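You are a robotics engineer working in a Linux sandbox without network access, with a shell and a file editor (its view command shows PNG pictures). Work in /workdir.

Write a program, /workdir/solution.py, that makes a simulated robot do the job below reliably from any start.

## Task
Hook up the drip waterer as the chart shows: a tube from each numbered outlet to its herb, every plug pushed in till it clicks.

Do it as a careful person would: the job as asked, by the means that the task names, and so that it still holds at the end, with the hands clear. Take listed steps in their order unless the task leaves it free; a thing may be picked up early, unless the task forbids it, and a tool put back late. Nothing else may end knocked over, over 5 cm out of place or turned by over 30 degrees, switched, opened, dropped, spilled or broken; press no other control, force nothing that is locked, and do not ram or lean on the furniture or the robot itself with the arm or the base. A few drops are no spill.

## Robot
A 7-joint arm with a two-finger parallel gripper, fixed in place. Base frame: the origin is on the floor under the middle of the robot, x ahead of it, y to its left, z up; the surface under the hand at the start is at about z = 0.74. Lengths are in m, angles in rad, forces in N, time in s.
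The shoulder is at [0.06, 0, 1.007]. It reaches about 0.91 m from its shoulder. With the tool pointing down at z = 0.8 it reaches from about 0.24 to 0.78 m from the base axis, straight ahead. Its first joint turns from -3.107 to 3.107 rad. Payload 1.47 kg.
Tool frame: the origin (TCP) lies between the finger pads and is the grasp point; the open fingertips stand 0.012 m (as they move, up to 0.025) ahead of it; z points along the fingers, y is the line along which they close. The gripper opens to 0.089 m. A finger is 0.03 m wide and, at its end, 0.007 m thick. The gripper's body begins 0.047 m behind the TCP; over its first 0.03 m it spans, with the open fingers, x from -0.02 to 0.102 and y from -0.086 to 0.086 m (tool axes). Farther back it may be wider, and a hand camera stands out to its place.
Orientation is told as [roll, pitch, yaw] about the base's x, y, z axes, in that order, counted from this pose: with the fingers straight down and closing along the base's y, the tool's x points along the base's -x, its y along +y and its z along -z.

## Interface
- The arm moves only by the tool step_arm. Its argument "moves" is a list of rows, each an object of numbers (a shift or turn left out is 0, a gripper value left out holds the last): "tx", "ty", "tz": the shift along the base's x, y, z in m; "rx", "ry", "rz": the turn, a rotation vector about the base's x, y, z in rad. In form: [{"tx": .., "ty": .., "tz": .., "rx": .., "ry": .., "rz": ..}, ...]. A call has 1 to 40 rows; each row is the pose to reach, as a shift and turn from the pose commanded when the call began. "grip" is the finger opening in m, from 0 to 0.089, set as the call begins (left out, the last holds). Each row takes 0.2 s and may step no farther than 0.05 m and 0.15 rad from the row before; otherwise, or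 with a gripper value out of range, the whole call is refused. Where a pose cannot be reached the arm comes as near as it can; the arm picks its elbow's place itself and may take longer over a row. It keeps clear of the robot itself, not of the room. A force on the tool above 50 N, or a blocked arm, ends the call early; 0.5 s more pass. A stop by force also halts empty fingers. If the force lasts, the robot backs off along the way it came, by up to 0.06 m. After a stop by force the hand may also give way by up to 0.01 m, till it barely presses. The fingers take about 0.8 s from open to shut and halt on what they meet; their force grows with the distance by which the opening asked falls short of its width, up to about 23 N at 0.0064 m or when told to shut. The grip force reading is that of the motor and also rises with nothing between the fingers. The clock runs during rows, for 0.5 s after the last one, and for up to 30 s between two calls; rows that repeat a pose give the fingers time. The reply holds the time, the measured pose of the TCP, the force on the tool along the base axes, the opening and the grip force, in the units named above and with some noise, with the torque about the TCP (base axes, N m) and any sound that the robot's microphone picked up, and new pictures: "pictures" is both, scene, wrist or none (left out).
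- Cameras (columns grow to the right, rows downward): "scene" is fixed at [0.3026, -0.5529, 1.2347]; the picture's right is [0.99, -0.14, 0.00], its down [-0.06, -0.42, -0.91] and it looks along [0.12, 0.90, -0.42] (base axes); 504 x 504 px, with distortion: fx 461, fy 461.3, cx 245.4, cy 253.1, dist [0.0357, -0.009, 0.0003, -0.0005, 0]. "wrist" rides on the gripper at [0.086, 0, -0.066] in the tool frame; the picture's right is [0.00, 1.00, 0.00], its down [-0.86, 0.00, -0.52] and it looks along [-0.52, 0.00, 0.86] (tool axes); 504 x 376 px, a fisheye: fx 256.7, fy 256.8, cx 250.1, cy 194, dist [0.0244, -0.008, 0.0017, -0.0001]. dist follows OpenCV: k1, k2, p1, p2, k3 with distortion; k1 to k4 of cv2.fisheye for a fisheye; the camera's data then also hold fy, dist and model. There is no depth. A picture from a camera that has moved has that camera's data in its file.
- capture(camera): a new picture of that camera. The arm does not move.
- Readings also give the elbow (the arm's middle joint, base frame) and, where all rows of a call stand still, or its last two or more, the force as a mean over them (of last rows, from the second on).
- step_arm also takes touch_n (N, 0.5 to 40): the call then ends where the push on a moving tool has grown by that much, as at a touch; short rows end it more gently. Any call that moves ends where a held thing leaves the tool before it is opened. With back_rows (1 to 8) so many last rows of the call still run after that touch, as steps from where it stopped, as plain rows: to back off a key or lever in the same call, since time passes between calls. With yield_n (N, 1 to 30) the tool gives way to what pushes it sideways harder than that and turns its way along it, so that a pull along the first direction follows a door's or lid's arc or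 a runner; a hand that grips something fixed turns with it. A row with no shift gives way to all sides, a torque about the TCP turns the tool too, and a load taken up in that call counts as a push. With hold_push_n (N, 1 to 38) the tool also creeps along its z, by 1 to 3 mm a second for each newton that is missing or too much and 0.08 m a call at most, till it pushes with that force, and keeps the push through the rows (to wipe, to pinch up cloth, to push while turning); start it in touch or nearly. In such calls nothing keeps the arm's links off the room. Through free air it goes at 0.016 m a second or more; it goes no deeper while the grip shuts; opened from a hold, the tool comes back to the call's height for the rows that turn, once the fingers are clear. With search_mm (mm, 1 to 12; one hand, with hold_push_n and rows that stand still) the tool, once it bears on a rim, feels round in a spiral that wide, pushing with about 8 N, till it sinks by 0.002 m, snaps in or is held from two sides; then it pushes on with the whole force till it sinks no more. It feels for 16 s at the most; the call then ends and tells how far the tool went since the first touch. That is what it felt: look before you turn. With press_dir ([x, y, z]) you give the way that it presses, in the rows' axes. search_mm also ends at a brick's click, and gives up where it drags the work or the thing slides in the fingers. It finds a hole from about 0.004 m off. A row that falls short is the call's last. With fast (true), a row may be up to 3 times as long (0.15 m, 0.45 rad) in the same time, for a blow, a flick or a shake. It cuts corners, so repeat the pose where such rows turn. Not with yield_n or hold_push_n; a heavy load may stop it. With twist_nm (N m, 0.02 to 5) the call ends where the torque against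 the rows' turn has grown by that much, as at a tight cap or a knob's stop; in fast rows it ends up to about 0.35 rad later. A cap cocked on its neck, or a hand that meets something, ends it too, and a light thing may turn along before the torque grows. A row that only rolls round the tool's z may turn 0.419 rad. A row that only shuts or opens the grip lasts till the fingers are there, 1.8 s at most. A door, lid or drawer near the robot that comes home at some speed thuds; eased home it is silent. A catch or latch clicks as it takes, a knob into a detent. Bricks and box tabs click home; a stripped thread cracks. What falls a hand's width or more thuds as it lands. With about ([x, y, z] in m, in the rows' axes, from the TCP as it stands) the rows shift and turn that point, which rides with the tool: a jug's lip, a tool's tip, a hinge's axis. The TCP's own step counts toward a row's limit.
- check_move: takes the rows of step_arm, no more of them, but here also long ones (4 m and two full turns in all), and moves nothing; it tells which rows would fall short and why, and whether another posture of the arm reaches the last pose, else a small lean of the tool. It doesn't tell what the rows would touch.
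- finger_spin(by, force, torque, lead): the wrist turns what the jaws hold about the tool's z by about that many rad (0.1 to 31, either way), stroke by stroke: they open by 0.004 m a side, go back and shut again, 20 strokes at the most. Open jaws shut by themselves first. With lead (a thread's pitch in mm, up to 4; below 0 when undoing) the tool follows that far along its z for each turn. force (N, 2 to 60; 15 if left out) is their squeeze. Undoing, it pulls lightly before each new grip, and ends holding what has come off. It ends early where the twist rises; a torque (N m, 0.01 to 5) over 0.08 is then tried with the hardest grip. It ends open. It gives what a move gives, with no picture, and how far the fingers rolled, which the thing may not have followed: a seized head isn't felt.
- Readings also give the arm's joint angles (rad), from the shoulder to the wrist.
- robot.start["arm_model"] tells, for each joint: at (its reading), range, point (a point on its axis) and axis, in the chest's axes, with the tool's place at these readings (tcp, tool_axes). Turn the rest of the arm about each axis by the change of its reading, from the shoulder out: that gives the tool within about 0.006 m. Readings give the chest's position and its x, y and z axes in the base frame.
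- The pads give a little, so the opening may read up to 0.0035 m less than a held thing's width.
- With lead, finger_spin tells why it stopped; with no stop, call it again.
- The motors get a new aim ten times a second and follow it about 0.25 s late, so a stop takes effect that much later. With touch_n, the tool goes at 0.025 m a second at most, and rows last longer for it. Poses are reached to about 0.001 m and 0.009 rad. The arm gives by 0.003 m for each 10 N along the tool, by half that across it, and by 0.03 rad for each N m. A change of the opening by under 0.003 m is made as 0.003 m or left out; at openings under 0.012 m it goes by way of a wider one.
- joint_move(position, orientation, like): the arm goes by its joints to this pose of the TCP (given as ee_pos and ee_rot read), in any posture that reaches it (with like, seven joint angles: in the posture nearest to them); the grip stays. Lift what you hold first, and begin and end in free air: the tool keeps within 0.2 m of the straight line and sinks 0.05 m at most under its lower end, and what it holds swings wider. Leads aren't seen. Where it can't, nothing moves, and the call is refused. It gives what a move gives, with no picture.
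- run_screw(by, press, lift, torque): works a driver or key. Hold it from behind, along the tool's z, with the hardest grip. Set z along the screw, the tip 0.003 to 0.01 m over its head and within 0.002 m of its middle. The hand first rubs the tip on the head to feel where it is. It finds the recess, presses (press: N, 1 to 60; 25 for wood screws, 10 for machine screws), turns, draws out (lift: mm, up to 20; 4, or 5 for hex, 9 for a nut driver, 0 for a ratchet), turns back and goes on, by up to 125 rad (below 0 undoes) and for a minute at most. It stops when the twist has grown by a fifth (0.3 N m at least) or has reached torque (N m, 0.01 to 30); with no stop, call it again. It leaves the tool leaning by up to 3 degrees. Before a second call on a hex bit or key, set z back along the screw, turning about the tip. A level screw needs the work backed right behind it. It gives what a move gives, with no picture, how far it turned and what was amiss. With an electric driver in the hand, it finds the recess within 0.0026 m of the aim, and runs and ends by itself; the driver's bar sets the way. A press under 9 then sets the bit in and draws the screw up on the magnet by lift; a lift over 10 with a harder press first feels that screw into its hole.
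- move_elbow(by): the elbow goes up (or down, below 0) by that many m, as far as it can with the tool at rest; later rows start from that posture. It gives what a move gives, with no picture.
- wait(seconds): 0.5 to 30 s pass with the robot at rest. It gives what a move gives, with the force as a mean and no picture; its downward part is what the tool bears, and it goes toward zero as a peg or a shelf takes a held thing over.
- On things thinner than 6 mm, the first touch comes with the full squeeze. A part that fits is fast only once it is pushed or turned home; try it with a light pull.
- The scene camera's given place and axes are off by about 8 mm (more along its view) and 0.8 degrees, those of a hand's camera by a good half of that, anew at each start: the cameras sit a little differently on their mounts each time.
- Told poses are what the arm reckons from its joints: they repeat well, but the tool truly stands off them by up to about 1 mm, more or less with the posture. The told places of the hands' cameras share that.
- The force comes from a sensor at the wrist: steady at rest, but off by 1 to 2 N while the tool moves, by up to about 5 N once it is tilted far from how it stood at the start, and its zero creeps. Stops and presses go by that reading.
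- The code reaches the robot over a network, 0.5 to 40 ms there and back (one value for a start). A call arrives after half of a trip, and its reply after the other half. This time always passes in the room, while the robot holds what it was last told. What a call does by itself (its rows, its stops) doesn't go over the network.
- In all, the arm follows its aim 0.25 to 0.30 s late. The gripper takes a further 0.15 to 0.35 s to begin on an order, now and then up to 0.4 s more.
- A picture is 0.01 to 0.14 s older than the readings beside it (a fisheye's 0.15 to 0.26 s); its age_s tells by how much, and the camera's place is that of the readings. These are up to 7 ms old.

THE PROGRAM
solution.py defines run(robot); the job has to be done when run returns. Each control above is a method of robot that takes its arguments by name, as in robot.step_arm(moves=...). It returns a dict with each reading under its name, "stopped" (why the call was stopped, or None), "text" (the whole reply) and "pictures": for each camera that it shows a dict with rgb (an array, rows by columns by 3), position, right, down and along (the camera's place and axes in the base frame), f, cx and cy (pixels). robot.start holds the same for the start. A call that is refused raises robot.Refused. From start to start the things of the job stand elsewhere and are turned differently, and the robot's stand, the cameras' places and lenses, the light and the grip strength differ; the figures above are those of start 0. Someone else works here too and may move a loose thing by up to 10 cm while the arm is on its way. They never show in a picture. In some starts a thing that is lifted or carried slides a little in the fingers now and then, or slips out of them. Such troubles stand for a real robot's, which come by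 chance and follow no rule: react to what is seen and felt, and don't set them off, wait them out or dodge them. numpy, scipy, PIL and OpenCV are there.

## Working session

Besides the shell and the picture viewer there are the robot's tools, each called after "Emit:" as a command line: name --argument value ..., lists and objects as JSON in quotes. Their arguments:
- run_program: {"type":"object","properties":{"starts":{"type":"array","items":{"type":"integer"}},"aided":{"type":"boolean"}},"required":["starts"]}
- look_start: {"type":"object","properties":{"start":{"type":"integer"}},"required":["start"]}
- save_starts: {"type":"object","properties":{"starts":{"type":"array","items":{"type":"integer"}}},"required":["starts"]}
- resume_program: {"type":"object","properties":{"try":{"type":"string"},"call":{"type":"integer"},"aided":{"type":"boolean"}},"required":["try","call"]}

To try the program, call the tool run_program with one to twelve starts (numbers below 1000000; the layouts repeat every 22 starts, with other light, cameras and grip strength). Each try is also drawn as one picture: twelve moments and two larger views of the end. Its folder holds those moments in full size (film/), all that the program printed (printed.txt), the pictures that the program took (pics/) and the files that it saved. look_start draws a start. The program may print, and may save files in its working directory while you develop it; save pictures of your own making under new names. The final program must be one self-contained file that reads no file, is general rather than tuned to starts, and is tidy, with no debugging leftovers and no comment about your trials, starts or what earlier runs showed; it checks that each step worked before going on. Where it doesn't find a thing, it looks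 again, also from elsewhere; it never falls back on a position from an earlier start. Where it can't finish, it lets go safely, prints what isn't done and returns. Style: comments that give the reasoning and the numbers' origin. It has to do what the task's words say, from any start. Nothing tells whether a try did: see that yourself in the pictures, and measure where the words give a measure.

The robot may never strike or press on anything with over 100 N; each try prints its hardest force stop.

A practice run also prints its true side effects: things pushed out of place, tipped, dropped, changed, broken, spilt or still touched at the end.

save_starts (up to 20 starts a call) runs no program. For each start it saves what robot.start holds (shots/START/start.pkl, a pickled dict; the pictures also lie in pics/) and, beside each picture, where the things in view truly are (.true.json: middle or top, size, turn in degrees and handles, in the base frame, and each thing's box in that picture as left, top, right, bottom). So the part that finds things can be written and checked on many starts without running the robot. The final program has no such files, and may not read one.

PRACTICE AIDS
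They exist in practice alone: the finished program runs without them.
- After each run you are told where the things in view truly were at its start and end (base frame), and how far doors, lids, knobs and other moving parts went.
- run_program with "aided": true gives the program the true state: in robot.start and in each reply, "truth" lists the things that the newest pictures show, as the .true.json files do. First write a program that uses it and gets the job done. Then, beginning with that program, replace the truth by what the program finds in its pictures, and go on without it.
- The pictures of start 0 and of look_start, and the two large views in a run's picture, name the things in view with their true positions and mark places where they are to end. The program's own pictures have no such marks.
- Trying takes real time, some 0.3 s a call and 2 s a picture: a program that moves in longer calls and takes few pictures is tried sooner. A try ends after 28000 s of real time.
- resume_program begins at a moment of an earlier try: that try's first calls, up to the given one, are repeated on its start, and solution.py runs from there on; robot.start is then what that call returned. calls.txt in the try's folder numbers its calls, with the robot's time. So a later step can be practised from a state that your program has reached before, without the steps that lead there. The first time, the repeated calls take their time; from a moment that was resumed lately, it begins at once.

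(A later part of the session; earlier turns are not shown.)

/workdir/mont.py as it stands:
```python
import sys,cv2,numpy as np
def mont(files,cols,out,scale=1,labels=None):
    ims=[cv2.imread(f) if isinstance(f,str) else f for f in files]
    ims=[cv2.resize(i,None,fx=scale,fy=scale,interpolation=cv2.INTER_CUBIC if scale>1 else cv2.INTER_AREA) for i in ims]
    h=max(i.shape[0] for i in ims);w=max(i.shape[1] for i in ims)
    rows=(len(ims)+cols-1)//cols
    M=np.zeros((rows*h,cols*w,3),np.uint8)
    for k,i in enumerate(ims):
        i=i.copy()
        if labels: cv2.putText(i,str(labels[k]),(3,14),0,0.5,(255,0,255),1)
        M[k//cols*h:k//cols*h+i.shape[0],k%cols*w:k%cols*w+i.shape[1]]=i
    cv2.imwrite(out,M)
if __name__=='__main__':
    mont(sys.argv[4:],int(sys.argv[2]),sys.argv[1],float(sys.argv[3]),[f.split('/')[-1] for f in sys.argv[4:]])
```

Emit:
run_program --starts '[22,23,24,25,26,41]' --aided true

```text
start 22: the program ran to its end; ended at 1335 s after 618 calls; force stops 0; side effects: none; picture: runs/026_start22/film.png
truly, at the start (base frame, m): drip tube middle [0.283, 0.233, 0.743]; tube plug middle [0.245, 0.529, 0.747], turned 9.0 degrees; tube plug middle [0.302, -0.064, 0.747], turned -176.0 degrees; drip tube middle [0.259, 0.435, 0.745]; tube plug middle [0.278, 0.731, 0.747], turned 3.0 degrees; tube plug middle [0.237, 0.138, 0.747], turned -180.0 degrees; drip tube middle [0.327, 0.364, 0.743]; tube plug middle [0.343, 0.662, 0.747], turned -3.0 degrees; tube plug middle [0.312, 0.066, 0.747], turned 177.0 degrees; drip tube middle [0.374, 0.219, 0.743]; tube plug middle [0.357, 0.517, 0.747], turned 3.0 degrees; tube plug middle [0.391, -0.079, 0.747], turned -176.0 degrees; drip tube middle [0.405, 0.284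, 0.743]; tube plug middle [0.394, 0.582, 0.747], turned 2.0 degrees; tube plug middle [0.415, -0.015, 0.747], turned -177.0 degrees; long herb box middle [0.542, 0.033, 0.826], turned -97.0 degrees
truly, at the end (base frame, m): drip tube middle [0.26, 0.23, 0.743]; tube plug middle [0.249, 0.528, 0.748], turned 3.0 degrees; tube plug middle [0.301, -0.063, 0.748], turned -165.0 degrees; drip tube middle [0.255, 0.435, 0.745]; tube plug middle [0.28, 0.732, 0.748], turned -2.0 degrees; tube plug middle [0.237, 0.137, 0.748], turned -180.0 degrees; drip tube middle [0.333, 0.22, 0.768]; tube plug middle [0.472, 0.392, 0.801], turned -79.0 degrees; tube plug middle [0.454, 0.044, 0.802], turned 92.0 degrees; drip tube middle [0.257, 0.466, 0.747]; tube plug middle [0.369, 0.699, 0.748], turned -165.0 degrees; tube plug middle [0.305, 0.188, 0.748], turned -165.0 degrees; drip tube middle [0.335, 0.131, 0.772]; tube plug middle [0.477, 0.313, 0.802], turned -85.0 degrees; tube plug middle [0.441, -0.065, 0.802], turned -99.0 degrees; short herb box middle [0.54, 0.624, 0.826], turned -86.0 degrees
Stopped: dev cap.
Not done: the tube from outlet 1 to its herb.
Not done: the tube from outlet 3 to its herb.
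Not done: the tube from outlet 5 to its herb.

start 23: the program ran to its end; ended at 82 s after 23 calls; force stops 0; side effects: none; picture: runs/026_start23/film.png
truly, at the start (base frame, m): drip tube middle [0.326, 0.157, 0.743]; tube plug middle [0.315, 0.455, 0.747], turned 2.0 degrees; tube plug middle [0.336, -0.141, 0.747], turned -178.0 degrees; drip tube middle [0.271, 0.253, 0.743]; tube plug middle [0.27, 0.552, 0.747], turned 0.0 degrees; tube plug middle [0.272, -0.045, 0.747], turned -179.0 degrees; drip tube middle [0.384, 0.187, 0.743]; tube plug middle [0.394, 0.485, 0.747], turned -2.0 degrees; tube plug middle [0.374, -0.111, 0.747], turned 178.0 degrees; drip tube middle [0.358, 0.321, 0.743]; tube plug middle [0.35, 0.62, 0.747], turned 2.0 degrees; tube plug middle [0.341, 0.024, 0.747], turned -9.0 degrees; drip tube middle [0.415, 0.25, 0.743]; tube plug middle [0.415, 0.549, 0.747], turned 0.0 degrees; tube plug middle [0.415, -0.048, 0.747], turned -179.0 degrees; drip waterer middle [0.561, 0.293, 0.816], turned -89.0 degrees
truly, at the end (base frame, m): drip tube middle [0.326, 0.157, 0.743]; tube plug middle [0.315, 0.455, 0.747], turned 2.0 degrees; tube plug middle [0.336, -0.141, 0.747], turned -178.0 degrees; drip tube middle [0.271, 0.253, 0.743]; tube plug middle [0.27, 0.552, 0.747], turned 0.0 degrees; tube plug middle [0.272, -0.045, 0.747], turned -179.0 degrees; drip tube middle [0.384, 0.187, 0.743]; tube plug middle [0.394, 0.485, 0.747], turned -2.0 degrees; tube plug middle [0.374, -0.111, 0.747], turned 178.0 degrees; drip tube middle [0.358, 0.321, 0.743]; tube plug middle [0.35, 0.62, 0.747], turned 2.0 degrees; tube plug middle [0.341, 0.024, 0.747], turned -9.0 degrees; drip tube middle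 [0.415, 0.25, 0.743]; tube plug middle [0.415, 0.549, 0.747], turned 0.0 degrees; tube plug middle [0.415, -0.048, 0.747], turned -179.0 degrees; short herb box middle [0.542, 0.559, 0.826], turned -76.0 degrees
Stopped: KeyError('wrist').
Not done: the tube from outlet 1 to its herb.
Not done: the tube from outlet 2 to its herb.
Not done: the tube from outlet 3 to its herb.
Not done: the tube from outlet 4 to its herb.
Not done: the tube from outlet 5 to its herb.

start 24: the program ran to its end; ended at 512 s after 208 calls; force stops 0; side effects: none; picture: runs/026_start24/film.png
truly, at the start (base frame, m): drip tube middle [0.302, 0.206, 0.743]; tube plug middle [0.321, 0.504, 0.747], turned -4.0 degrees; tube plug middle [0.284, -0.092, 0.747], turned 177.0 degrees; drip tube middle [0.363, 0.343, 0.743]; tube plug middle [0.398, 0.639, 0.747], turned -5.0 degrees; tube plug middle [0.331, 0.048, 0.747], turned -178.0 degrees; drip tube middle [0.35, 0.254, 0.746]; tube plug middle [0.368, 0.549, 0.747], turned 166.0 degrees; tube plug middle [0.351, -0.044, 0.747], turned -7.0 degrees; drip tube middle [0.44, 0.137, 0.743]; tube plug middle [0.423, 0.435, 0.747], turned 3.0 degrees; tube plug middle [0.457, -0.161, 0.747], turned -176.0 degrees; drip tube middle [0.467, 0.243, 0.743]; tube plug middle [0.453, 0.541, 0.747], turned 2.0 degrees; tube plug middle [0.481, -0.055, 0.747], turned -177.0 degrees; long herb box middle [0.589, -0.001, 0.826], turned -89.0 degrees
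truly, at the end (base frame, m): drip tube middle [0.3, 0.205, 0.743]; tube plug middle [0.321, 0.503, 0.748], turned -4.0 degrees; tube plug middle [0.283, -0.093, 0.748], turned 178.0 degrees; drip tube middle [0.359, 0.344, 0.743]; tube plug middle [0.398, 0.639, 0.748], turned -4.0 degrees; tube plug middle [0.301, 0.051, 0.748], turned 169.0 degrees; drip tube middle [0.344, 0.254, 0.745]; tube plug middle [0.359, 0.552, 0.748], turned -8.0 degrees; tube plug middle [0.341, -0.044, 0.748], turned 177.0 degrees; drip tube middle [0.375, 0.065, 0.769]; tube plug middle [0.497, 0.254, 0.801], turned -84.0 degrees; tube plug middle [0.502, -0.113, 0.802], turned -94.0 degrees; drip tube middle [0.383, 0.191, 0.744]; tube plug middle [0.491, 0.462, 0.748], turned -168.0 degrees; tube plug middle [0.364, -0.101, 0.748], turned -47.0 degrees; short herb box middle [0.586, 0.561, 0.826], turned -85.0 degrees
Stopped: dev cap.
Not done: the tube from outlet 1 to its herb.
Not done: the tube from outlet 2 to its herb.
Not done: the tube from outlet 3 to its herb.
Not done: the tube from outlet 5 to its herb.

start 25: the program ran to its end; ended at 83 s after 23 calls; force stops 0; side effects: none; picture: runs/026_start25/film.png
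truly, at the start (base frame, m): drip tube middle [0.296, 0.129, 0.743]; tube plug middle [0.222, 0.418, 0.747], turned 13.0 degrees; tube plug middle [0.361, -0.162, 0.747], turned -170.0 degrees; drip tube middle [0.303, 0.167, 0.746]; tube plug middle [0.323, 0.464, 0.749], turned -158.0 degrees; tube plug middle [0.264, -0.129, 0.748], turned -25.0 degrees; drip tube middle [0.326, 0.219, 0.745]; tube plug middle [0.333, 0.517, 0.747], turned 2.0 degrees; tube plug middle [0.293, -0.077, 0.748], turned 174.0 degrees; drip tube middle [0.369, 0.347, 0.743]; tube plug middle [0.371, 0.645, 0.747], turned -1.0 degrees; tube plug middle [0.367, 0.048, 0.747], turned -180.0 degrees; drip tube middle [0.402, 0.234, 0.743]; tube plug middle [0.414, 0.533, 0.747], turned -3.0 degrees; tube plug middle [0.391, -0.064, 0.747], turned 178.0 degrees; drip waterer middle [0.559, 0.297, 0.816], turned -91.0 degrees
truly, at the end (base frame, m): drip tube middle [0.296, 0.129, 0.743]; tube plug middle [0.222, 0.418, 0.747], turned 13.0 degrees; tube plug middle [0.361, -0.162, 0.747], turned -170.0 degrees; drip tube middle [0.303, 0.167, 0.746]; tube plug middle [0.323, 0.464, 0.749], turned -158.0 degrees; tube plug middle [0.264, -0.129, 0.748], turned -25.0 degrees; drip tube middle [0.326, 0.219, 0.745]; tube plug middle [0.333, 0.517, 0.747], turned 2.0 degrees; tube plug middle [0.293, -0.077, 0.748], turned 174.0 degrees; drip tube middle [0.369, 0.347, 0.743]; tube plug middle [0.371, 0.645, 0.747], turned -1.0 degrees; tube plug middle [0.367, 0.048, 0.747], turned -180.0 degrees; drip tube middle [0.402, 0.234, 0.743]; tube plug middle [0.414, 0.533, 0.747], turned -3.0 degrees; tube plug middle [0.391, -0.064, 0.747], turned 178.0 degrees; short herb box middle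 [0.543, 0.577, 0.826], turned -81.0 degrees
Stopped: KeyError('wrist').
Not done: the tube from outlet 1 to its herb.
Not done: the tube from outlet 2 to its herb.
Not done: the tube from outlet 3 to its herb.
Not done: the tube from outlet 4 to its herb.
Not done: the tube from outlet 5 to its herb.

start 26: the program ran to its end; ended at 920 s after 362 calls; force stops 0; side effects: none; picture: runs/026_start26/film.png
truly, at the start (base frame, m): drip tube middle [0.435, 0.11, 0.743]; tube plug middle [0.399, 0.402, 0.747], turned -5.0 degrees; tube plug middle [0.469, -0.183, 0.747], turned -7.0 degrees; drip tube middle [0.437, 0.295, 0.745]; tube plug middle [0.421, 0.59, 0.747], turned 5.0 degrees; tube plug middle [0.373, 0.012, 0.748], turned 158.0 degrees; drip tube middle [0.489, 0.096, 0.743]; tube plug middle [0.47, 0.394, 0.747], turned 3.0 degrees; tube plug middle [0.508, -0.202, 0.747], turned -176.0 degrees; drip tube middle [0.518, 0.263, 0.743]; tube plug middle [0.519, 0.561, 0.747], turned -1.0 degrees; tube plug middle [0.516, -0.036, 0.747], turned -180.0 degrees; drip tube middle [0.56, 0.276, 0.743]; tube plug middle [0.554, 0.574, 0.747], turned 1.0 degrees; tube plug middle [0.566, -0.023, 0.747], turned -178.0 degrees
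truly, at the end (base frame, m): drip tube middle [0.425, 0.107, 0.743]; tube plug middle [0.397, 0.404, 0.748], turned 1.0 degrees; tube plug middle [0.479, -0.186, 0.748], turned -169.0 degrees; drip tube middle [0.428, 0.293, 0.745]; tube plug middle [0.42, 0.589, 0.748], turned 7.0 degrees; tube plug middle [0.372, 0.003, 0.748], turned 162.0 degrees; drip tube middle [0.477, 0.024, 0.77]; tube plug middle [0.605, 0.207, 0.802], turned -87.0 degrees; tube plug middle [0.593, -0.171, 0.801], turned -98.0 degrees; drip tube middle [0.478, 0.125, 0.768]; tube plug middle [0.608, 0.287, 0.801], turned -90.0 degrees; tube plug middle [0.598, -0.061, 0.802], turned -98.0 degrees; drip tube middle [0.446, -0.041, 0.746]; tube plug middle [0.481, 0.248, 0.748], turned 161.0 degrees; tube plug middle [0.51, -0.325, 0.748], turned 25.0 degrees; drip waterer middle [0.71, 0.243, 0.816], turned -92.0 degrees
Stopped: dev cap.
Not done: the tube from outlet 1 to its herb.
Not done: the tube from outlet 3 to its herb.
Not done: the tube from outlet 5 to its herb.

start 41: the program ran to its end; ended at 1174 s after 574 calls; force stops 0; side effects: none; picture: runs/026_start41/film.png
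truly, at the start (base frame, m): drip tube middle [0.253, -0.198, 0.743]; tube plug middle [0.551, -0.205, 0.747], turned -92.0 degrees; tube plug middle [-0.046, -0.191, 0.747], turned 89.0 degrees; drip tube middle [0.353, -0.234, 0.743]; tube plug middle [0.651, -0.212, 0.747], turned -86.0 degrees; tube plug middle [0.055, -0.255, 0.747], turned 95.0 degrees; drip tube middle [0.205, -0.29, 0.743]; tube plug middle [0.503, -0.269, 0.747], turned -86.0 degrees; tube plug middle [-0.092, -0.312, 0.747], turned 95.0 degrees; drip tube middle [0.324, -0.308, 0.743]; tube plug middle [0.622, -0.3, 0.747], turned -89.0 degrees; tube plug middle [0.026, -0.317, 0.747], turned 92.0 degrees; drip tube middle [0.268, -0.348, 0.743]; tube plug middle [0.567, -0.343, 0.747], turned -89.0 degrees; tube plug middle [-0.03, -0.354, 0.747], turned 91.0 degrees; drip waterer middle [0.349, -0.537, 0.816], turned -180.0 degrees
truly, at the end (base frame, m): drip tube middle [0.253, -0.198, 0.743]; tube plug middle [0.551, -0.205, 0.747], turned -91.0 degrees; tube plug middle [-0.046, -0.191, 0.747], turned 89.0 degrees; drip tube middle [0.349, -0.217, 0.743]; tube plug middle [0.648, -0.212, 0.748], turned -85.0 degrees; tube plug middle [0.051, -0.221, 0.748], turned 95.0 degrees; drip tube middle [0.218, -0.261, 0.76]; tube plug middle [0.416, -0.359, 0.748], turned -163.0 degrees; tube plug middle [0.054, -0.423, 0.802], turned 165.0 degrees; drip tube middle [0.324, -0.308, 0.743]; tube plug middle [0.622, -0.3, 0.748], turned -88.0 degrees; tube plug middle [0.025, -0.317, 0.748], turned 92.0 degrees; drip tube middle [0.134, -0.294, 0.768]; tube plug middle [0.308, -0.433, 0.801], turned -178.0 degrees; tube plug middle [-0.055, -0.405, 0.802], turned 165.0 degrees; drip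 waterer middle [0.349, -0.537, 0.816], turned -180.0 degrees
Stopped: dev cap.
Not done: the tube from outlet 1 to its herb.
Not done: the tube from outlet 2 to its herb.
Not done: the tube from outlet 3 to its herb.
Not done: the tube from outlet 5 to its herb.
```

```bash
cd /workdir; cat > lg.sh <<'E'
#!/bin/bash
grep -v '^  #' runs/$1/log.txt | sed 's/the herb of outlet/herb/; s/ \+/ /g' | cut -c1-${2:-150}
E
chmod +x lg.sh; ./lg.sh 026_start23 | tail -22; grep '^  #' runs/026_start23/log.txt | tail -5 | cut -c1-220;  grep '^  #' runs/026_start25/log.txt | tail -4 | cut -c1-220; ./lg.sh 026_start24
```

```text
mount [ 0.003 0.0018 -0.0032 0.0064 0.0052 -0.0041]
stock 1 views 6 hid 0 [(23, 65, ''), (24, 106, ''), (24, 63, ''), (27, 63, ''), (25, 65, '')] boxes [[-2, -4], [-11, -295], [-4, 241]]
SETBACK the chart could not be matched with the labels
Traceback (most recent call last):
 File "solution.py", line 1726, in run_
 trouble = job.work()
 File "solution.py", line 1709, in work
 bench.study()
 ~~~~~~~~~~~^^
 File "solution.py", line 1187, in study
 high = self.find_row()
 File "solution.py", line 1156, in find_row
 frame, here = tube_bundle(self.view()), bearing(self.arm.pos - SHOULDER)
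 ~~~~~~~~~^^
 File "solution.py", line 1136, in view
 return View(self.arm.reply, self.mount)
 File "solution.py", line 206, in __init__
 picture = reply['pictures']['wrist']
 ~~~~~~~~~~~~~~~~~^^^^^^^^^
KeyError: 'wrist'

  #19 step n17 {'grip': 0.089} PIC t70/84 [0.2957, 0.5244, 0.9364] F [-1.4, -0.2, 0.2] o 0.0888 j [1.7, 0.2, -0.4, 2.0, -0.7, 0.7, 1.6]  
  #20 step n17 {'grip': 0.089} PIC t74/87 [0.4814, 0.0458, 1.1624] F [-1.6, -0.1, -0.8] o 0.0888 j [1.1, -1.1, -0.6, 2.5, -1.3, 0.9, 1.0]  
  #21 step n9 {'grip': 0.089} PIC t77/90 [0.5042, -0.0988, 0.956] F [-1.5, 0.0, -0.2] o 0.0888 j [1.0, -1.1, -1.2, 2.6, -1.4, 0.8, 0.8]  
  #22 step n20 {'grip': 0.089} PIC t81/94 [0.3181, 0.435, 0.9364] F [-1.3, -0.2, 0.2] o 0.0888 j [2.2, -0.1, -1.0, 2.3, -0.9, 0.7, 1.6]  
  #23 step n3   t82/94 [0.3183, 0.4353, 0.9693] F [-1.3, -0.2, 0.2] o 0.0888 j [2.2, -0.1, -1.0, 2.3, -0.9, 0.8, 1.6]  
  #20 step n19 {'grip': 0.089} PIC t75/92 [0.479, 0.0479, 1.1613] F [-1.2, 2.3, 1.7] o 0.0889 j [0.8, -0.9, -0.5, 2.6, -1.2, 0.7, 1.0]  
  #21 step n9 {'grip': 0.089} PIC t77/95 [0.4839, -0.1371, 0.9464] F [-1.2, 1.3, 1.6] o 0.0889 j [0.8, -1.0, -1.3, 2.6, -1.2, 0.6, 0.4]  
  #22 step n21 {'grip': 0.089} PIC t82/99 [0.3098, 0.4734, 0.9357] F [-1.3, 1.1, 1.3] o 0.0889 j [1.7, 0.1, -0.5, 2.2, -0.8, 0.7, 1.7]  
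  #23 step n3   t83/99 [0.3099, 0.473, 0.9707] F [-1.5, 0.9, 0.7] o 0.0889 j [1.7, 0.1, -0.4, 2.1, -0.8, 0.8, 1.6]  
mount [-0.0006 0.0052 0.007 0.0028 0.0007 -0.0025]
stock 1 views 6 hid 0 [(28, 136, ''), (27, 136, ''), (28, 159, ''), (28, 94, ''), (33, 94, '')] boxes [[0, -6], [-1, -302], [6, 250]]
== next herb 4 [-0.058 -0.458 0.745] -89 0.0
close 0.88 [ 0.5 1.7 -1. ] z 3.6 turn 2 pitch -4
free 0.03 lean 18 roll 9 stretch 0.29
touch [-0.3 -0.6 -0.2] True
grip 0.0147
in hand 0.7 4.2 0.6
cube 0.27 [-0.3 -3. ]
cube 0.5 [-0.1 2.1]
in hand 0.69 -0.0 0.6
felt -0.7 [-0.1 0.1 0.3]
felt -0.9 [ 0. -0. 0.2]
felt -1.2 [ 0. -0. 0.2]
felt -1.3 [-0. -0. 0.2]
felt -1.5 [0. 0. 0.1]
felt -1.8 [ 0.1 -0.1 0.2]
felt -2.4 [ 0.1 -0.2 0.2]
felt -2.8 [ 0. -0. 0.2]
in hand 0.67 -0.6 0.8
cube 0.27 [ 0.2 -2. ]
cube 0.53 [-0.3 1.5]
in hand 0.65 -0.0 0.2
felt -3.4 [-0. 0. 0.2]
felt -3.7 [ 0.1 0. -0. ]
felt -4.4 [ 0. -0. 0.2]
felt -4.4 [ 0.1 -0. 0.2]
felt -4.4 [ 0.2 -0.1 0.2]
felt -4.5 [ 0.1 -0.1 0.2]
felt -4.5 [ 0.1 -0.1 0.2]
felt -4.5 [ 0. -0.1 0.3]
in hand 0.64 -0.0 -0.2
cube 0.26 [-0.2 -1.8]
cube 0.52 [0.3 1.8]
in hand 0.62 -0.0 0.4
felt -4.4 [-0.2 -0. 0.1]
felt -4.4 [-0.1 0. 0. ]
felt -4.4 [-0.1 -0. 0.1]
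felt -4.5 [ 0. -0. 0.1]
felt -4.5 [-0. -0. 0.1]
felt -4.5 [ 0. -0. 0.1]
felt -4.5 [-0. -0. 0.2]
felt -4.5 [-0. -0. 0.2]
SETBACK a plug did not click into herb 4
stock 2 views 6 hid 0 [(27, 199, ''), (30, 199, ''), (34, 173, ''), (35, 145, ''), (38, 145, '')] boxes [[0, -7], [0, -303], [6, 250]]
== next herb 4 [-0.033 -0.353 0.745] -88 1.0
rearrange False 0 [(2.5, 15)]
by tube [-0.036 -0.212 0.743] [-0.1805 -0.0269 0. ] 0.6505 0.0
touch [-0.1 -0.1 -0.6] True
grip 0.0044
stock 3 views 6 hid 0 [(32, 241, ''), (32, 235, ''), (35, 88, ''), (28, 88, ''), (32, 236, '')] boxes [[0, -6], [-1, -303], [6, 250]]
== next herb 4 [-0.14 -0.489 0.747] -71 0.0
close 0.87 [-0.4 0.8 -1.8] z 4.7 turn 2 pitch -8
free 0.03 lean 18 roll 0 stretch 0.23
touch [-0.1 -0.1 -0. ] True
grip 0.0143
in hand 0.75 3.3 0.8
cube 0.28 [ 0.8 -0.7]
cube 0.48 [-0.7 0. ]
in hand 0.69 -0.0 0.0
felt 1.3 [-0. -0.1 0.1]
felt 1.2 [-0. -0.1 0. ]
felt 1.1 [-0.1 -0.1 0.1]
felt 1.1 [-0.1 -0. 0.4]
felt 1.0 [-0.1 -0.2 0.1]
felt 1.0 [-0.4 -0.2 0.9]
enter [-7.1 -0.1 -1.8] [-0.7 -1.3 -3.4]
twist [-4.2 -0.2 -2.2] [-7.3 0.1 -0.6] None
twist [-2.5 -0.4 -1.3] [-8.4 0.5 0.4] None
twist [-1.3 -0.2 -1. ] [-6.5 0. -0.9] None
twist [ 1.7 -0.2 -0.5] [-5.7 -0.1 2.2] snap
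stock 4 views 6 hid 0 [(30, 180, 'S'), (25, 256, ''), (22, 112, ''), (31, 112, ''), (28, 244, '')] boxes [[0, -6], [-1, -303], [6, 249]]
== next outlet 4 [-0.096 0.073 0.746] 63 0.31
close 0.86 [-0.1 -2.2 -2.6] z 3.1 turn 0 pitch 1
free 0.0175 lean 18 roll 0 stretch 0.35
touch [-0.1 0.2 -1.5] True
grip 0.0147
in hand 0.65 1.8 0.6
cube 0.22 [-0.5 -1.2]
cube 0.52 [0. 0.7]
in hand 0.68 -0.3 0.4
felt 0.3 [-0.1 0.2 0.7]
enter [-5.7 0.1 -0.7] [-3.7 -0.4 0.2]
twist [-4.1 0. -1.2] [-5.1 -0.4 -0.7] None
twist [-2.8 0.2 -1.1] [-5.1 -0.1 -0.9] None
twist [-0.9 0.5 -1.3] [-6.1 0. 0.1] snap
stock 5 views 6 hid 0 [(53, 242, 'SS'), (32, 276, ''), (35, 238, ''), (37, 134, ''), (33, 134, '')] boxes [[0, -6], [-1, -303], [6, 250]]
== next herb 2 [-0.15 -0.397 0.747] -90 1.0
rearrange True 0 []
SETBACK a plug lies where the hand can reach neither it nor its tube
stock 6 views 6 hid 0 [(65, 275, 'SS'), (30, 268, ''), (34, 161, ''), (33, 246, ''), (31, 161, '')] boxes [[0, -6], [-1, -303], [6, 250]]
== next herb 2 [-0.211 -0.244 0.745] -103 1.0
rearrange False 0 [(2.1, 30), (2.16, 8), (2.17, 3), (2.2, 35)]
by tube [-0.145 0.006 0.743] [0.031 0.0595 0. ] 0.8196 -0.0015
touch [0.5 0.5 3.4] True
SETBACK a tube could not be gripped
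stock 7 views 6 hid 0 [(56, 244, 'SS'), (34, 156, ''), (35, 229, ''), (31, 156, ''), (32, 214, '')] boxes [[0, -6], [0, -303], [6, 250]]
== next herb 2 [-0.171 -0.338 0.747] -101 1.0
rearrange True 0 []
SETBACK a plug lies where the hand can reach neither it nor its tube
stock 8 views 6 hid 0 [(61, 277, 'SS'), (37, 293, ''), (37, 269, ''), (33, 158, ''), (45, 158, '')] boxes [[-1, -7], [-1, -303], [5, 249]]
== next herb 2 [-0.15 -0.397 0.748] -89 1.0
rearrange True 1 []
SETBACK a plug lies where the hand can reach neither it nor its tube
```

```bash
cd /workdir && for s in 22 26 41; do echo "=== $s"; ./lg.sh 026_start$s 140 | awk '/^felt/{printf "%s(%s) ", $2, $NF; f=1; next} /^twist/{printf "T%s ", $2; if($NF=="snap")printf "SNAP"; f=1; next} /^cube|^in hand|^grip|^touch|^free/{printf "%s; ", $0; f=1; next} {if(f)print ""; f=0; print}' | sed 's/ boxes .*//' ; done | cut -c1-330
```

```text
=== 22
mount [ 0.0002 0.0044 0.0129 -0.001 -0.0002 -0.0005]
stock 1 views 6 hid 0 [(27, 64, ''), (30, 104, ''), (30, 63, ''), (36, 63, ''), (33, 68, '')]
== next herb 4 [-0.07 -0.369 0.746] -88 0.0
close 0.86 [-0.4 2. 2. ] z 8.0 turn -0 pitch -3
free 0.0235 lean 18 roll 0 stretch 0.29; touch [-0.1 -0.1 -0.8] True; grip 0.0153; in hand 0.49 3.0 -0.6; cube 0.37 [-1.7 0. ]; cube 0.5 [0.3 0.1]; in hand 0.66 -0.0 0.6; 0.6(0.5]) 0.3(0.2]) -0.2(]) -0.5(]) -1.0(]) -1.3(-0.2]) -1.8(1.2]) 
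enter [-6.8 1.2 -0.2] [-2.5 1.8 -0.2]
T[-4.3 T[-3.3 T[-2.5 T[-0.8 T[1.3 SNAP
stock 2 views 6 hid 0 [(37, 195, 'S'), (29, 227, ''), (29, 124, ''), (27, 124, ''), (30, 138, '')]
== next outlet 4 [-0.09 0.086 0.746] 82 0.0
close 0.86 [-0.1 0.2 0.6] z 6.9 turn -1 pitch 0
free 0.026 lean 18 roll 0 stretch 0.41; touch [ 0.2 -0.6 -0.4] True; grip 0.0148; in hand 0.67 1.2 -0.2; cube 0.27 [ 0.2 -1. ]; cube 0.5 [-0.8 1. ]; in hand 0.65 -0.3 -0.2; 0.9(0.1]) 0.9(0.1]) 0.9(0.2]) 0.9(0.1]) 0.9(0.1]) 0.9(0.2]) 0.9(0.2]) 0.9(0.2]) in hand 0.62 -0.3 -0.2; cube 0.28 [ 0.2 -0.3]; cube 0.51 [-0.3 0.1]; in hand 
enter [-6.2 0.2 -1.2] [-2. 1.6 -0.9]
T[-4.5 T[-2.9 T[-0.8 SNAP
stock 3 views 6 hid 0 [(46, 291, 'SS'), (29, 325, ''), (29, 201, ''), (29, 201, ''), (26, 206, '')]
== next herb 2 [-0.169 -0.289 0.747] -91 0.0
close 0.88 [-1.2 1.5 -1.8] z 5.3 turn 1 pitch -3
free 0.0265 lean 18 roll -9 stretch 0.26; touch [ 0.3 0.2 -1.2] True; grip 0.0148; in hand 0.52 2.4 0.4; cube 0.28 [-0.5 -1.2]; cube 0.41 [-1. 1.]; in hand 0.59 -0.0 -0.2; 0.5(0.5]) 0.4(0.3]) 0.3(0.3]) 0.3(0.4]) 0.2(0.4]) 0.2(0.5]) 0.1(0.5]) 0.1(0.5]) in hand 0.51 0.3 0.0; cube 0.27 [ 1.7 -1. ]; cube 0.42 [-1.8 1. ]; in hand 0.6
SETBACK a plug did not click into herb 2
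stock 4 views 6 hid 0 [(59, 284, 'SS'), (26, 273, ''), (37, 187, ''), (33, 227, ''), (32, 187, '')]
== next herb 2 [-0.094 -0.435 0.745] -86 1.0
rearrange False 0 [(1.31, 5), (1.53, 26), (1.57, 10), (1.86, 21)]
by tube [-0.098 -0.372 0.743] [-0.0603 0.0898 0. ] 0.8772 0.0
touch [ 0.9 0.9 -0.8] True; grip 0.0048; 
stock 5 views 11 hid 0 [(49, 289, 'SS'), (29, 6, ''), (33, 274, ''), (28, 284, ''), (31, 6, '')]
== next herb 2 [-0.071 -0.309 0.747] -38 0.0
close 0.85 [-1.4 0.4 -0.6] z 6.2 turn 1 pitch -7
free 0.03 lean 18 roll 0 stretch 0.23; touch [ 0.1 -0. -0.7] True; grip 0.0148; in hand 0.63 0.9 -0.2; cube 0.27 [-0.8 -1. ]; cube 0.39 [-1.1 1. ]; in hand 0.59 -0.0 0.0; 0.7(]) 0.3(0.4]) 0.1(0.1]) -0.2(0.1]) -0.4(0.3]) -0.6(0.3]) -0.9(0.5]) -1.0(-0.1]) in hand 0.64 -0.0 0.2; cube 0.25 [ 1.3 -0.2]; cube 0.4 [-1. 0.6]; in hand 0.
SETBACK a plug did not click into herb 2
stock 6 views 11 hid 0 [(51, 290, 'SS'), (32, 22, ''), (28, 22, ''), (27, 234, ''), (29, 233, '')]
== next herb 2 [-0.094 -0.343 0.747] -47 0.0
close 0.87 [-1.3 0.7 -0.6] z 6.4 turn 1 pitch -7
free 0.03 lean 18 roll -9 stretch 0.24; touch [ 0.2 0.1 -1. ] True; grip 0.0148; in hand 0.59 1.2 -1.0; cube 0.28 [-0.5 -0.8]; cube 0.4 [-0.8 0.7]; in hand 0.6 -0.3 0.2; 0.9(0.3]) 0.7(0.1]) 0.5(0.1]) 0.4(0.1]) 0.3(0.4]) 0.1(0.1]) 0.0(0.1]) -0.1(0.2]) in hand 0.67 -0.6 0.8; cube 0.25 [ 0. -0.2]; cube 0.38 [-0.4 -0. ]; in hand 0.6
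SETBACK a plug did not click into herb 2
stock 7 views 6 hid 0 [(50, 289, 'SS'), (36, 29, ''), (29, 29, ''), (30, 227, ''), (32, 219, '')]
== next herb 2 [-0.075 -0.312 0.747] -27 0.0
close 0.87 [-0.5 0.3 -0.1] z 7.1 turn 1 pitch -6
free 0.03 lean 18 roll -9 stretch 0.24; touch [ 0.7 0.5 -0.9] True; grip 0.0144; in hand 0.63 -0.0 -0.2; cube 0.27 [-0.7 -0.7]; cube 0.43 [-0.8 0.8]; in hand 0.56 0.3 -0.2; 1.1(0.8]) 
enter [-7. -0. -0.7] [-3.2 -0.7 -1.7]
T[-5.2 T[-3.5 T[-1.3 SNAP
stock 8 views 6 hid 0 [(52, 291, 'SS'), (40, 92, 'S'), (30, 135, ''), (29, 235, ''), (27, 92, '')]
== next outlet 2 [-0.175 0.19 0.746] 80 0.0
close 0.87 [-0.2 -0.6 0.3] z 5.9 turn -1 pitch -2
free 0.026 lean 18 roll 0 stretch 0.44; touch [-0.7 0.8 -0.6] True; grip 0.0148; in hand 0.51 1.5 -0.2; cube 0.25 [ 0.2 -0. ]; cube 0.45 [-0.6 -0. ]; in hand 0.64 -0.0 0.0; 1.0(0.4]) 1.0(0.4]) 0.9(0.4]) 0.9(0.4]) 0.9(0.4]) 0.8(0.5]) 0.8(0.4]) 0.8(0.3]) in hand 0.48 -0.0 -0.2; cube 0.25 [0.7 0.5]; cube 0.47 [-0.8 -0.4]; in hand 0
enter [-6.5 0. -1.4] [-2.5 -0.6 -2.2]
T[-4.3 T[-2.9 T[-1.1 T[ SNAP
stock 9 views 6 hid 0 [(50, 121, 'SS'), (58, 281, 'SS'), (26, 277, ''), (29, 289, ''), (26, 121, '')]
== next herb 3 [-0.132 0.237 0.747] 104 0.0
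close 0.88 [-0. 1. -3.4] z 3.4 turn 0 pitch -2
free 0.03 lean 18 roll 0 stretch 0.53; touch [ 0.5 0. -0.7] True; grip 0.0148; in hand 0.76 1.5 0.4; cube 0.28 [-1.3 1. ]; cube 0.46 [ 0.1 -0. ]; in hand 0.76 -0.3 -0.2; 0.7(0.3]) 0.7(0.3]) 0.7(0.3]) 0.7(0.3]) 0.6(0.3]) 0.6(0.3]) 0.6(0.3]) 0.6(0.3]) in hand 0.74 -0.3 0.2; cube 0.3 [0. 0.]; cube 0.47 [0. 0.]; in hand 0.76 0.3 -0.
SETBACK a plug did not click into herb 3
stock 10 views 6 hid 0 [(49, 135, 'SS'), (55, 284, 'SS'), (32, 74, ''), (28, 135, ''), (29, 74, '')]
== next herb 3 [-0.155 0.38 0.747] 65 0.0
close 0.88 [-0.8 1.8 -1.2] z 5.4 turn -2 pitch -5
free 0.03 lean 32 roll 0 stretch 0.58; touch [ 0.4 0. -0.6] True; grip 0.0148; in hand 0.57 -0.3 0.2; cube 0.21 [-1. 0.2]; cube 0.44 [1. 0.7]; in hand 0.54 -0.0 0.0; 1.0(0.4]) 1.0(0.4]) 1.0(0.4]) 1.0(0.6]) 1.0(0.6]) 1.0(0.6]) 1.0(0.5]) 1.0(0.5]) in hand 0.57 -0.6 -0.4; cube 0.21 [-0.5 -0. ]; cube 0.43 [ 0.6 -0.4]; in hand 0.56 -
SETBACK a plug did not click into herb 3
=== 26
mount [-0.0012 -0.0002 0.0004 -0.0019 0.0026 -0.0014]
stock 1 views 6 hid 0 [(27, 45, ''), (27, 45, ''), (29, 31, ''), (27, 57, ''), (31, 31, '')]
== next herb 4 [-0.048 -0.267 0.745] -87 0.0
close 0.87 [ 0. 1.6 -1.3] z 3.5 turn 0 pitch -4
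free 0.03 lean 18 roll 9 stretch 0.39; touch [ 0.5 0.4 -0.4] True; grip 0.0148; in hand 0.72 3.6 0.8; cube 0.26 [ 1.2 -2.2]; cube 0.45 [-0.6 2.2]; in hand 0.72 0.6 0.2; -0.1(0.7]) -0.3(-0.1]) -0.8(]) -0.9(-0.3]) -1.1(-0.3]) -1.3(-0.3]) -1.2(-0.2]) -1.4(-0.1]) in hand 0.64 -0.3 0.2; cube 0.27 [-0.8 -2.5]; cube 0.46 [0.7 2.2]; in 
SETBACK a plug did not click into herb 4
stock 2 views 6 hid 0 [(30, 180, ''), (25, 126, ''), (27, 61, ''), (30, 61, ''), (26, 126, '')]
== next herb 4 [-0.101 -0.449 0.745] -86 0.0
close 0.87 [ 0.3 1.8 -0.9] z 3.9 turn 1 pitch -3
free 0.0265 lean 18 roll 0 stretch 0.38; touch [-0. 0.3 -0.3] True; grip 0.0148; in hand 0.81 3.6 0.4; cube 0.28 [ 2. -2.5]; cube 0.45 [-1.3 2.2]; in hand 0.79 -0.3 -0.2; 0.7(0.8]) 
enter [-6.8 0. -1.9] [-2.7 0.9 -1. ]
T[-4.8 T[-3.3 T[-1.5 T[ T[ SNAP
stock 3 views 6 hid 0 [(33, 168, 'S'), (31, 219, ''), (26, 217, ''), (25, 168, ''), (27, 186, '')]
== next outlet 4 [-0.146 0.097 0.746] 89 0.13
close 0.86 [ 1.5 -0.6 0.7] z 6.2 turn -0 pitch -1
free 0.0205 lean 18 roll 0 stretch 0.41; touch [-0.2 0.5 -0.3] True; grip 0.0144; in hand 0.66 -0.0 -0.6; cube 0.26 [ 0.3 -1. ]; cube 0.46 [0.1 1.1]; in hand 0.69 0.3 0.2; 1.7(0.4]) 1.7(1.3]) 
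enter [-6.3 0.2 -0.6] [-1.2 1.4 0. ]
T[-4.1 T[-1.5 T[-0. SNAP
stock 4 views 6 hid 0 [(41, 252, 'SS'), (30, 252, ''), (25, 304, ''), (26, 267, ''), (25, 267, '')]
== next herb 2 [-0.098 -0.282 0.745] -89 0.0
close 0.88 [ 0.3 2.1 -1.2] z 4.3 turn 1 pitch -4
free 0.03 lean 18 roll 0 stretch 0.38; touch [ 0.5 0.4 -0.3] True; grip 0.0148; in hand 0.65 3.6 0.2; cube 0.23 [ 1.2 -2.3]; cube 0.5 [-1. 2.1]; in hand 0.66 -0.3 0.2; 0.6(-0.1]) 0.4(-0.4]) 0.3(-0.3]) 0.1(-0.2]) 0.1(-0.1]) -0.4(0.2]) -0.5(-0.2]) -0.7(-0.2]) in hand 0.66 -0.0 -0.2; cube 0.21 [ 0.5 -1.8]; cube 0.49 [-0.4 1.7]; in 
enter [-8.1 -0.2 -2.4] [-3.8 1.5 -1.3]
T[-6.7 T[-5.3 T[-4.3 T[-2.2 T[-1.2 T[ T[ T[ T[ T[ T[-0.3 in hand 0.67 -5.4 0.2; cube 0.19 [ 3. -3.]; cube 0.48 [0.3 2.1]; in hand 0.66 -0.0 -0.4; 0.6(]) 
enter [-7.1 -0.3 -1.8] [-4.1 -1. -0.1]
T[-5.8 T[-5.2 T[-4.4 T[-4.1 T[-3.6 T[-2.7 T[-0.9 T[ SNAP
stock 5 views 6 hid 0 [(44, 260, 'SS'), (31, 186, 'S'), (27, 254, ''), (25, 237, ''), (27, 186, '')]
== next outlet 2 [-0.112 0.208 0.747] 81 0.0
close 0.87 [ 1. -0.8 -1.6] z 5.3 turn -1 pitch -1
unfit False True 0.008
SETBACK a plug could not be gripped where it lay
stock 6 views 6 hid 0 [(45, 252, 'SS'), (31, 296, 'S'), (27, 252, ''), (24, 296, ''), (26, 311, '')]
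== next outlet 2 [-0.111 0.208 0.747] 81 1.0
rearrange False 1 [(0.18, None), (0.57, 3), (0.65, 8), (0.73, 13), (1.11, 37)]
close 0.86 [ 1.7 -0.5 -1.5] z 5.6 turn -0 pitch 1
touch [-0.3 0.3 1.1] False; grip 0.0144; 
by top [ 0.0296 -0.0046 0. ] -9
stock 7 views 6 hid 0 [(46, 249, 'SS'), (32, 229, 'S'), (26, 247, ''), (26, 238, ''), (29, 229, '')]
== next outlet 2 [-0.082 0.204 0.746] 72 0.0
close 0.87 [ 1. -0.6 -2.8] z 3.6 turn -0 pitch 2
free 0.03 lean 18 roll 0 stretch 0.51; touch [ 0.7 -0.8 -1.1] True; grip 0.0148; in hand 0.71 0.3 -0.2; cube 0.18 [-0.5 0.3]; cube 0.5 [ 0.1 -0.7]; in hand 0.72 -0.3 0.0; 0.3(0.2]) 0.3(]) 0.3(]) 0.3(]) 0.3(0.2]) 0.2(0.1]) 0.1(1.8]) 
enter [-6.1 -0.4 -2. ] [-1.4 0.4 -1.8]
T[-3.9 T[-2. T[-0.2 SNAP
stock 8 views 6 hid 0 [(43, 244, 'SS'), (50, 242, 'SS'), (29, 242, ''), (26, 244, ''), (25, 287, '')]
== next herb 3 [-0.23 0.151 0.746] 91 0.0
close 0.88 [ 0.8 -0.1 -1.9] z 4.5 turn -0 pitch -1
unfit False True 0.008
SETBACK a plug could not be gripped where it lay
stock 9 views 6 hid 0 [(48, 241, 'SS'), (43, 258, 'SS'), (34, 258, ''), (29, 241, ''), (27, 296, '')]
== next herb 3 [-0.211 0.338 0.745] 98 0.0
close 0.84 [ 0.5 -0.8 0.3] z 5.5 turn -1 pitch -0
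free 0.03 lean 18 roll 0 stretch 0.55; 
SETBACK a plug could not be gripped where it lay
stock 10 views 6 hid 0 [(45, 243, 'SS'), (51, 250, 'SS'), (30, 215, ''), (30, 240, ''), (28, 215, '')]
== next herb 3 [-0.113 0.029 0.745] 68 1.0
rearrange True 0 [(0.77, 3)]
by tube [-0.129 -0.015 0.744] [-0.0291 -0.0308 0. ] 0.7679 -0.0005
touch [ 0. -0.4 -1.1] True; grip 0.0048; 
stock 11 views 6 hid 0 [(44, 218, 'SS'), (49, 294, 'SS'), (32, 173, ''), (28, 218, ''), (28, 173, '')]
== next herb 3 [-0.141 -0.002 0.746] 72 0.87
close 0.88 [ 1.2 0.8 -2.6] z 3.6 turn 1 pitch 3
unfit False True 0.0145
SETBACK a plug could not be gripped where it lay
=== 41
mount [ 0.0043 -0.0002 -0.0015 -0.0014 -0.0065 0.0052]
stock 1 views 6 hid 0 [(29, 104, ''), (29, 62, ''), (28, 104, ''), (32, 110, ''), (32, 62, '')]
== next herb 4 [-0.085 -0.375 0.746] -90 0.0
close 0.89 [ 2.8 0.9 -0.3] z 6.0 turn 2 pitch -5
free 0.03 lean 18 roll 0 stretch 0.27; touch [ 0.1 -0.4 -0.3] True; grip 0.0148; in hand 0.73 4.2 0.0; cube 0.29 [ 0.3 -2. ]; cube 0.49 [-0.8 2.1]; in hand 0.72 -0.3 0.2; 0.9(0.8]) 
enter [-6.8 0.2 -0.9] [-3.1 -0.9 -0.7]
T[-4.6 T[-2.9 T[-1.3 T[ T[ SNAP
stock 2 views 6 hid 0 [(46, 129, 'S'), (28, 192, ''), (28, 186, ''), (30, 129, ''), (31, 221, '')]
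== next outlet 4 [-0.099 0.109 0.746] 82 0.0
close 0.87 [ 0.3 -1.8 0. ] z 6.1 turn -1 pitch -0
free 0.028 lean 18 roll 0 stretch 0.38; touch [ 0.4 -0.1 -0.2] True; grip 0.0148; in hand 0.67 -0.0 -0.2; cube 0.27 [ 0.2 -1. ]; cube 0.47 [0.3 1.5]; in hand 0.68 -0.3 0.4; 1.0(0.4]) 0.9(0.4]) 0.9(0.5]) 0.9(0.4]) 0.9(0.4]) 0.9(0.2]) 0.9(0.3]) 0.9(0.3]) in hand 0.68 -0.0 0.4; cube 0.28 [-0.8 -1.3]; cube 0.52 [1. 1.]; in hand 0.7 
SETBACK a plug did not click into outlet 4
stock 3 views 6 hid 0 [(37, 170, 'S'), (32, 241, ''), (30, 170, ''), (32, 274, ''), (33, 196, '')]
== next outlet 4 [-0.082 0.013 0.745] 31 0.0
close 0.88 [-0.2 -1. 0.6] z 5.5 turn -0 pitch -1
free 0.03 lean 18 roll 0 stretch 0.31; touch [-0.1 0.2 -0.2] True; grip 0.0148; in hand 0.67 0.3 0.0; cube 0.26 [ 0.2 -0.8]; cube 0.49 [0.6 1.1]; in hand 0.66 0.3 -0.2; 1.6(0.1]) 1.3(0.3]) 1.3(0.2]) 1.2(0.3]) 0.8(0.4]) 0.8(0.4]) 0.8(0.4]) 0.7(0.4]) in hand 0.68 -0.0 0.2; cube 0.27 [-0.2 -1.3]; cube 0.49 [0.4 1.4]; in hand 0.69 -
SETBACK a plug did not click into outlet 4
stock 4 views 6 hid 0 [(37, 202, 'S'), (31, 270, ''), (33, 202, ''), (31, 276, ''), (29, 270, '')]
== next outlet 4 [-0.081 0.01 0.745] 29 0.0
close 0.89 [-0. -0.7 -0.2] z 5.2 turn 0 pitch -1
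free 0.03 lean 18 roll 0 stretch 0.31; touch [-0.1 0.1 -0. ] True; grip 0.0148; in hand 0.68 0.6 0.0; cube 0.27 [-0.2 -0.5]; cube 0.51 [0.4 1.3]; in hand 0.68 -0.0 -0.2; 1.2(]) 1.2(-0.1]) 1.2(-0.1]) 1.1(-0.1]) 1.1(-0.1]) 1.1(-0.2]) 1.0(-0.2]) 1.0(-0.1]) in hand 0.66 -0.3 -0.2; cube 0.27 [ 0. -1.]; cube 0.5 [0. 0.7]; in hand 0.65
enter [-6.9 -0.4 -1.6] [-2.1 -1.5 -0.9]
T[-5.4 T[-4.2 T[-3.2 T[-1.6 T[ SNAP
stock 5 views 6 hid 0 [(48, 270, 'SS'), (31, 295, ''), (37, 270, ''), (33, 302, ''), (34, 313, '')]
== next herb 2 [-0.127 -0.439 0.746] -87 0.0
close 0.88 [ 3.3 0.6 -0.8] z 5.1 turn 0 pitch -5
free 0.03 lean 18 roll 0 stretch 0.24; touch [ 0.1 0.2 -0.2] True; grip 0.0148; in hand 0.64 4.2 0.0; cube 0.22 [-0.2 0.5]; cube 0.47 [-0.4 0. ]; in hand 0.61 -0.3 -0.2; 0.9(-0.3]) 0.5(0.1]) 0.2(0.1]) 0.1(-0.3]) 0.0(-0.1]) 0.0(-0.1]) -0.1(0.3]) -0.1(0.1]) in hand 0.64 -0.3 0.2; cube 0.2 [ 0.7 -0. ]; cube 0.47 [-0.7 0.1]; in hand
enter [-7.5 -0.5 -1.8] [-2.9 -1.9 -1.3]
T[-5.1 T[-3.3 T[-1.9 T[-0.7 T[ T[ T[ SNAP
stock 6 views 6 hid 0 [(47, 270, 'SS'), (38, 81, 'S'), (28, 228, ''), (34, 81, ''), (30, 277, '')]
== next outlet 2 [-0.166 0.18 0.746] 78 0.0
close 0.88 [-0. -2.7 -1.9] z 3.7 turn -0 pitch -1
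free 0.023 lean 18 roll 0 stretch 0.39; touch [-0. -0.2 -0.4] True; grip 0.0144; in hand 0.65 0.6 -0.2; cube 0.22 [0.2 1.3]; cube 0.51 [ 0.3 -0.7]; in hand 0.66 0.3 0.2; 1.5(0.3]) 1.5(0.4]) 1.5(0.7]) 1.5(0.4]) 1.5(0.4]) 1.5(0.4]) 1.5(0.2]) 1.5(0.2]) in hand 0.66 0.3 -0.2; cube 0.23 [-0. 0.2]; cube 0.52 [ 0. -0.1]; in hand 0.66 -
SETBACK a plug did not click into outlet 2
stock 7 views 6 hid 0 [(49, 283, 'SS'), (42, 186, 'S'), (30, 246, ''), (34, 186, ''), (31, 267, '')]
== next outlet 2 [-0.085 0.072 0.745] 25 0.0
close 0.87 [ 0.1 -0.2 2.1] z 7.0 turn -1 pitch -2
free 0.03 lean 18 roll 0 stretch 0.35; touch [ 0. 0.1 -0.1] True; grip 0.0148; in hand 0.68 1.2 0.2; cube 0.24 [-0. 0.2]; cube 0.51 [ 0.3 -0. ]; in hand 0.69 -0.3 -0.2; 1.7(0.2]) 1.7(0.3]) 1.7(0.2]) 1.7(0.1]) 1.7(0.1]) 1.6(0.2]) 1.6(0.1]) 1.6(0.1]) in hand 0.69 -0.3 0.0; cube 0.23 [-0.5 0.3]; cube 0.52 [0.8 0.1]; in hand 0.71 -0
SETBACK a plug did not click into outlet 2
stock 8 views 6 hid 0 [(47, 281, 'SS'), (43, 176, 'S'), (28, 262, ''), (34, 176, ''), (29, 269, '')]
== next outlet 2 [-0.084 0.071 0.745] 24 0.0
close 0.87 [-0. -0.9 1.5] z 6.4 turn -1 pitch -1
free 0.03 lean 18 roll 0 stretch 0.35; touch [-0.4 -0.4 -0. ] True; grip 0.0148; in hand 0.68 0.9 0.0; cube 0.22 [0.3 0.7]; cube 0.48 [ 0.6 -0.4]; in hand 0.7 -0.0 0.0; 1.8(0.3]) 1.8(0.3]) 1.8(0.3]) 1.8(0.3]) 1.8(0.4]) 1.8(0.4]) 1.8(0.4]) 1.8(0.4]) in hand 0.69 -0.3 0.0; cube 0.23 [-0.5 -0.3]; cube 0.49 [0.4 0.3]; in hand 0.71 0
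SETBACK a plug did not click into outlet 2
```

```bash
cd /workdir && cat > mm.py <<'E'
import sys
from mont import mont
fs=[];L=[]
run=sys.argv[1]
for a in sys.argv[2:]:
    s,ks=a.split(':')
    for k in ks.split(','): fs.append(f'runs/{run}_start{s}/map{int(k):02d}.png'); L.append(f'{s}:{k}')
mont(fs,2,'v/a.png',1,L)
E
python mm.py 026 24:1,5 26:5,8,10,11 22:3,9
```

```text
(no output)
```

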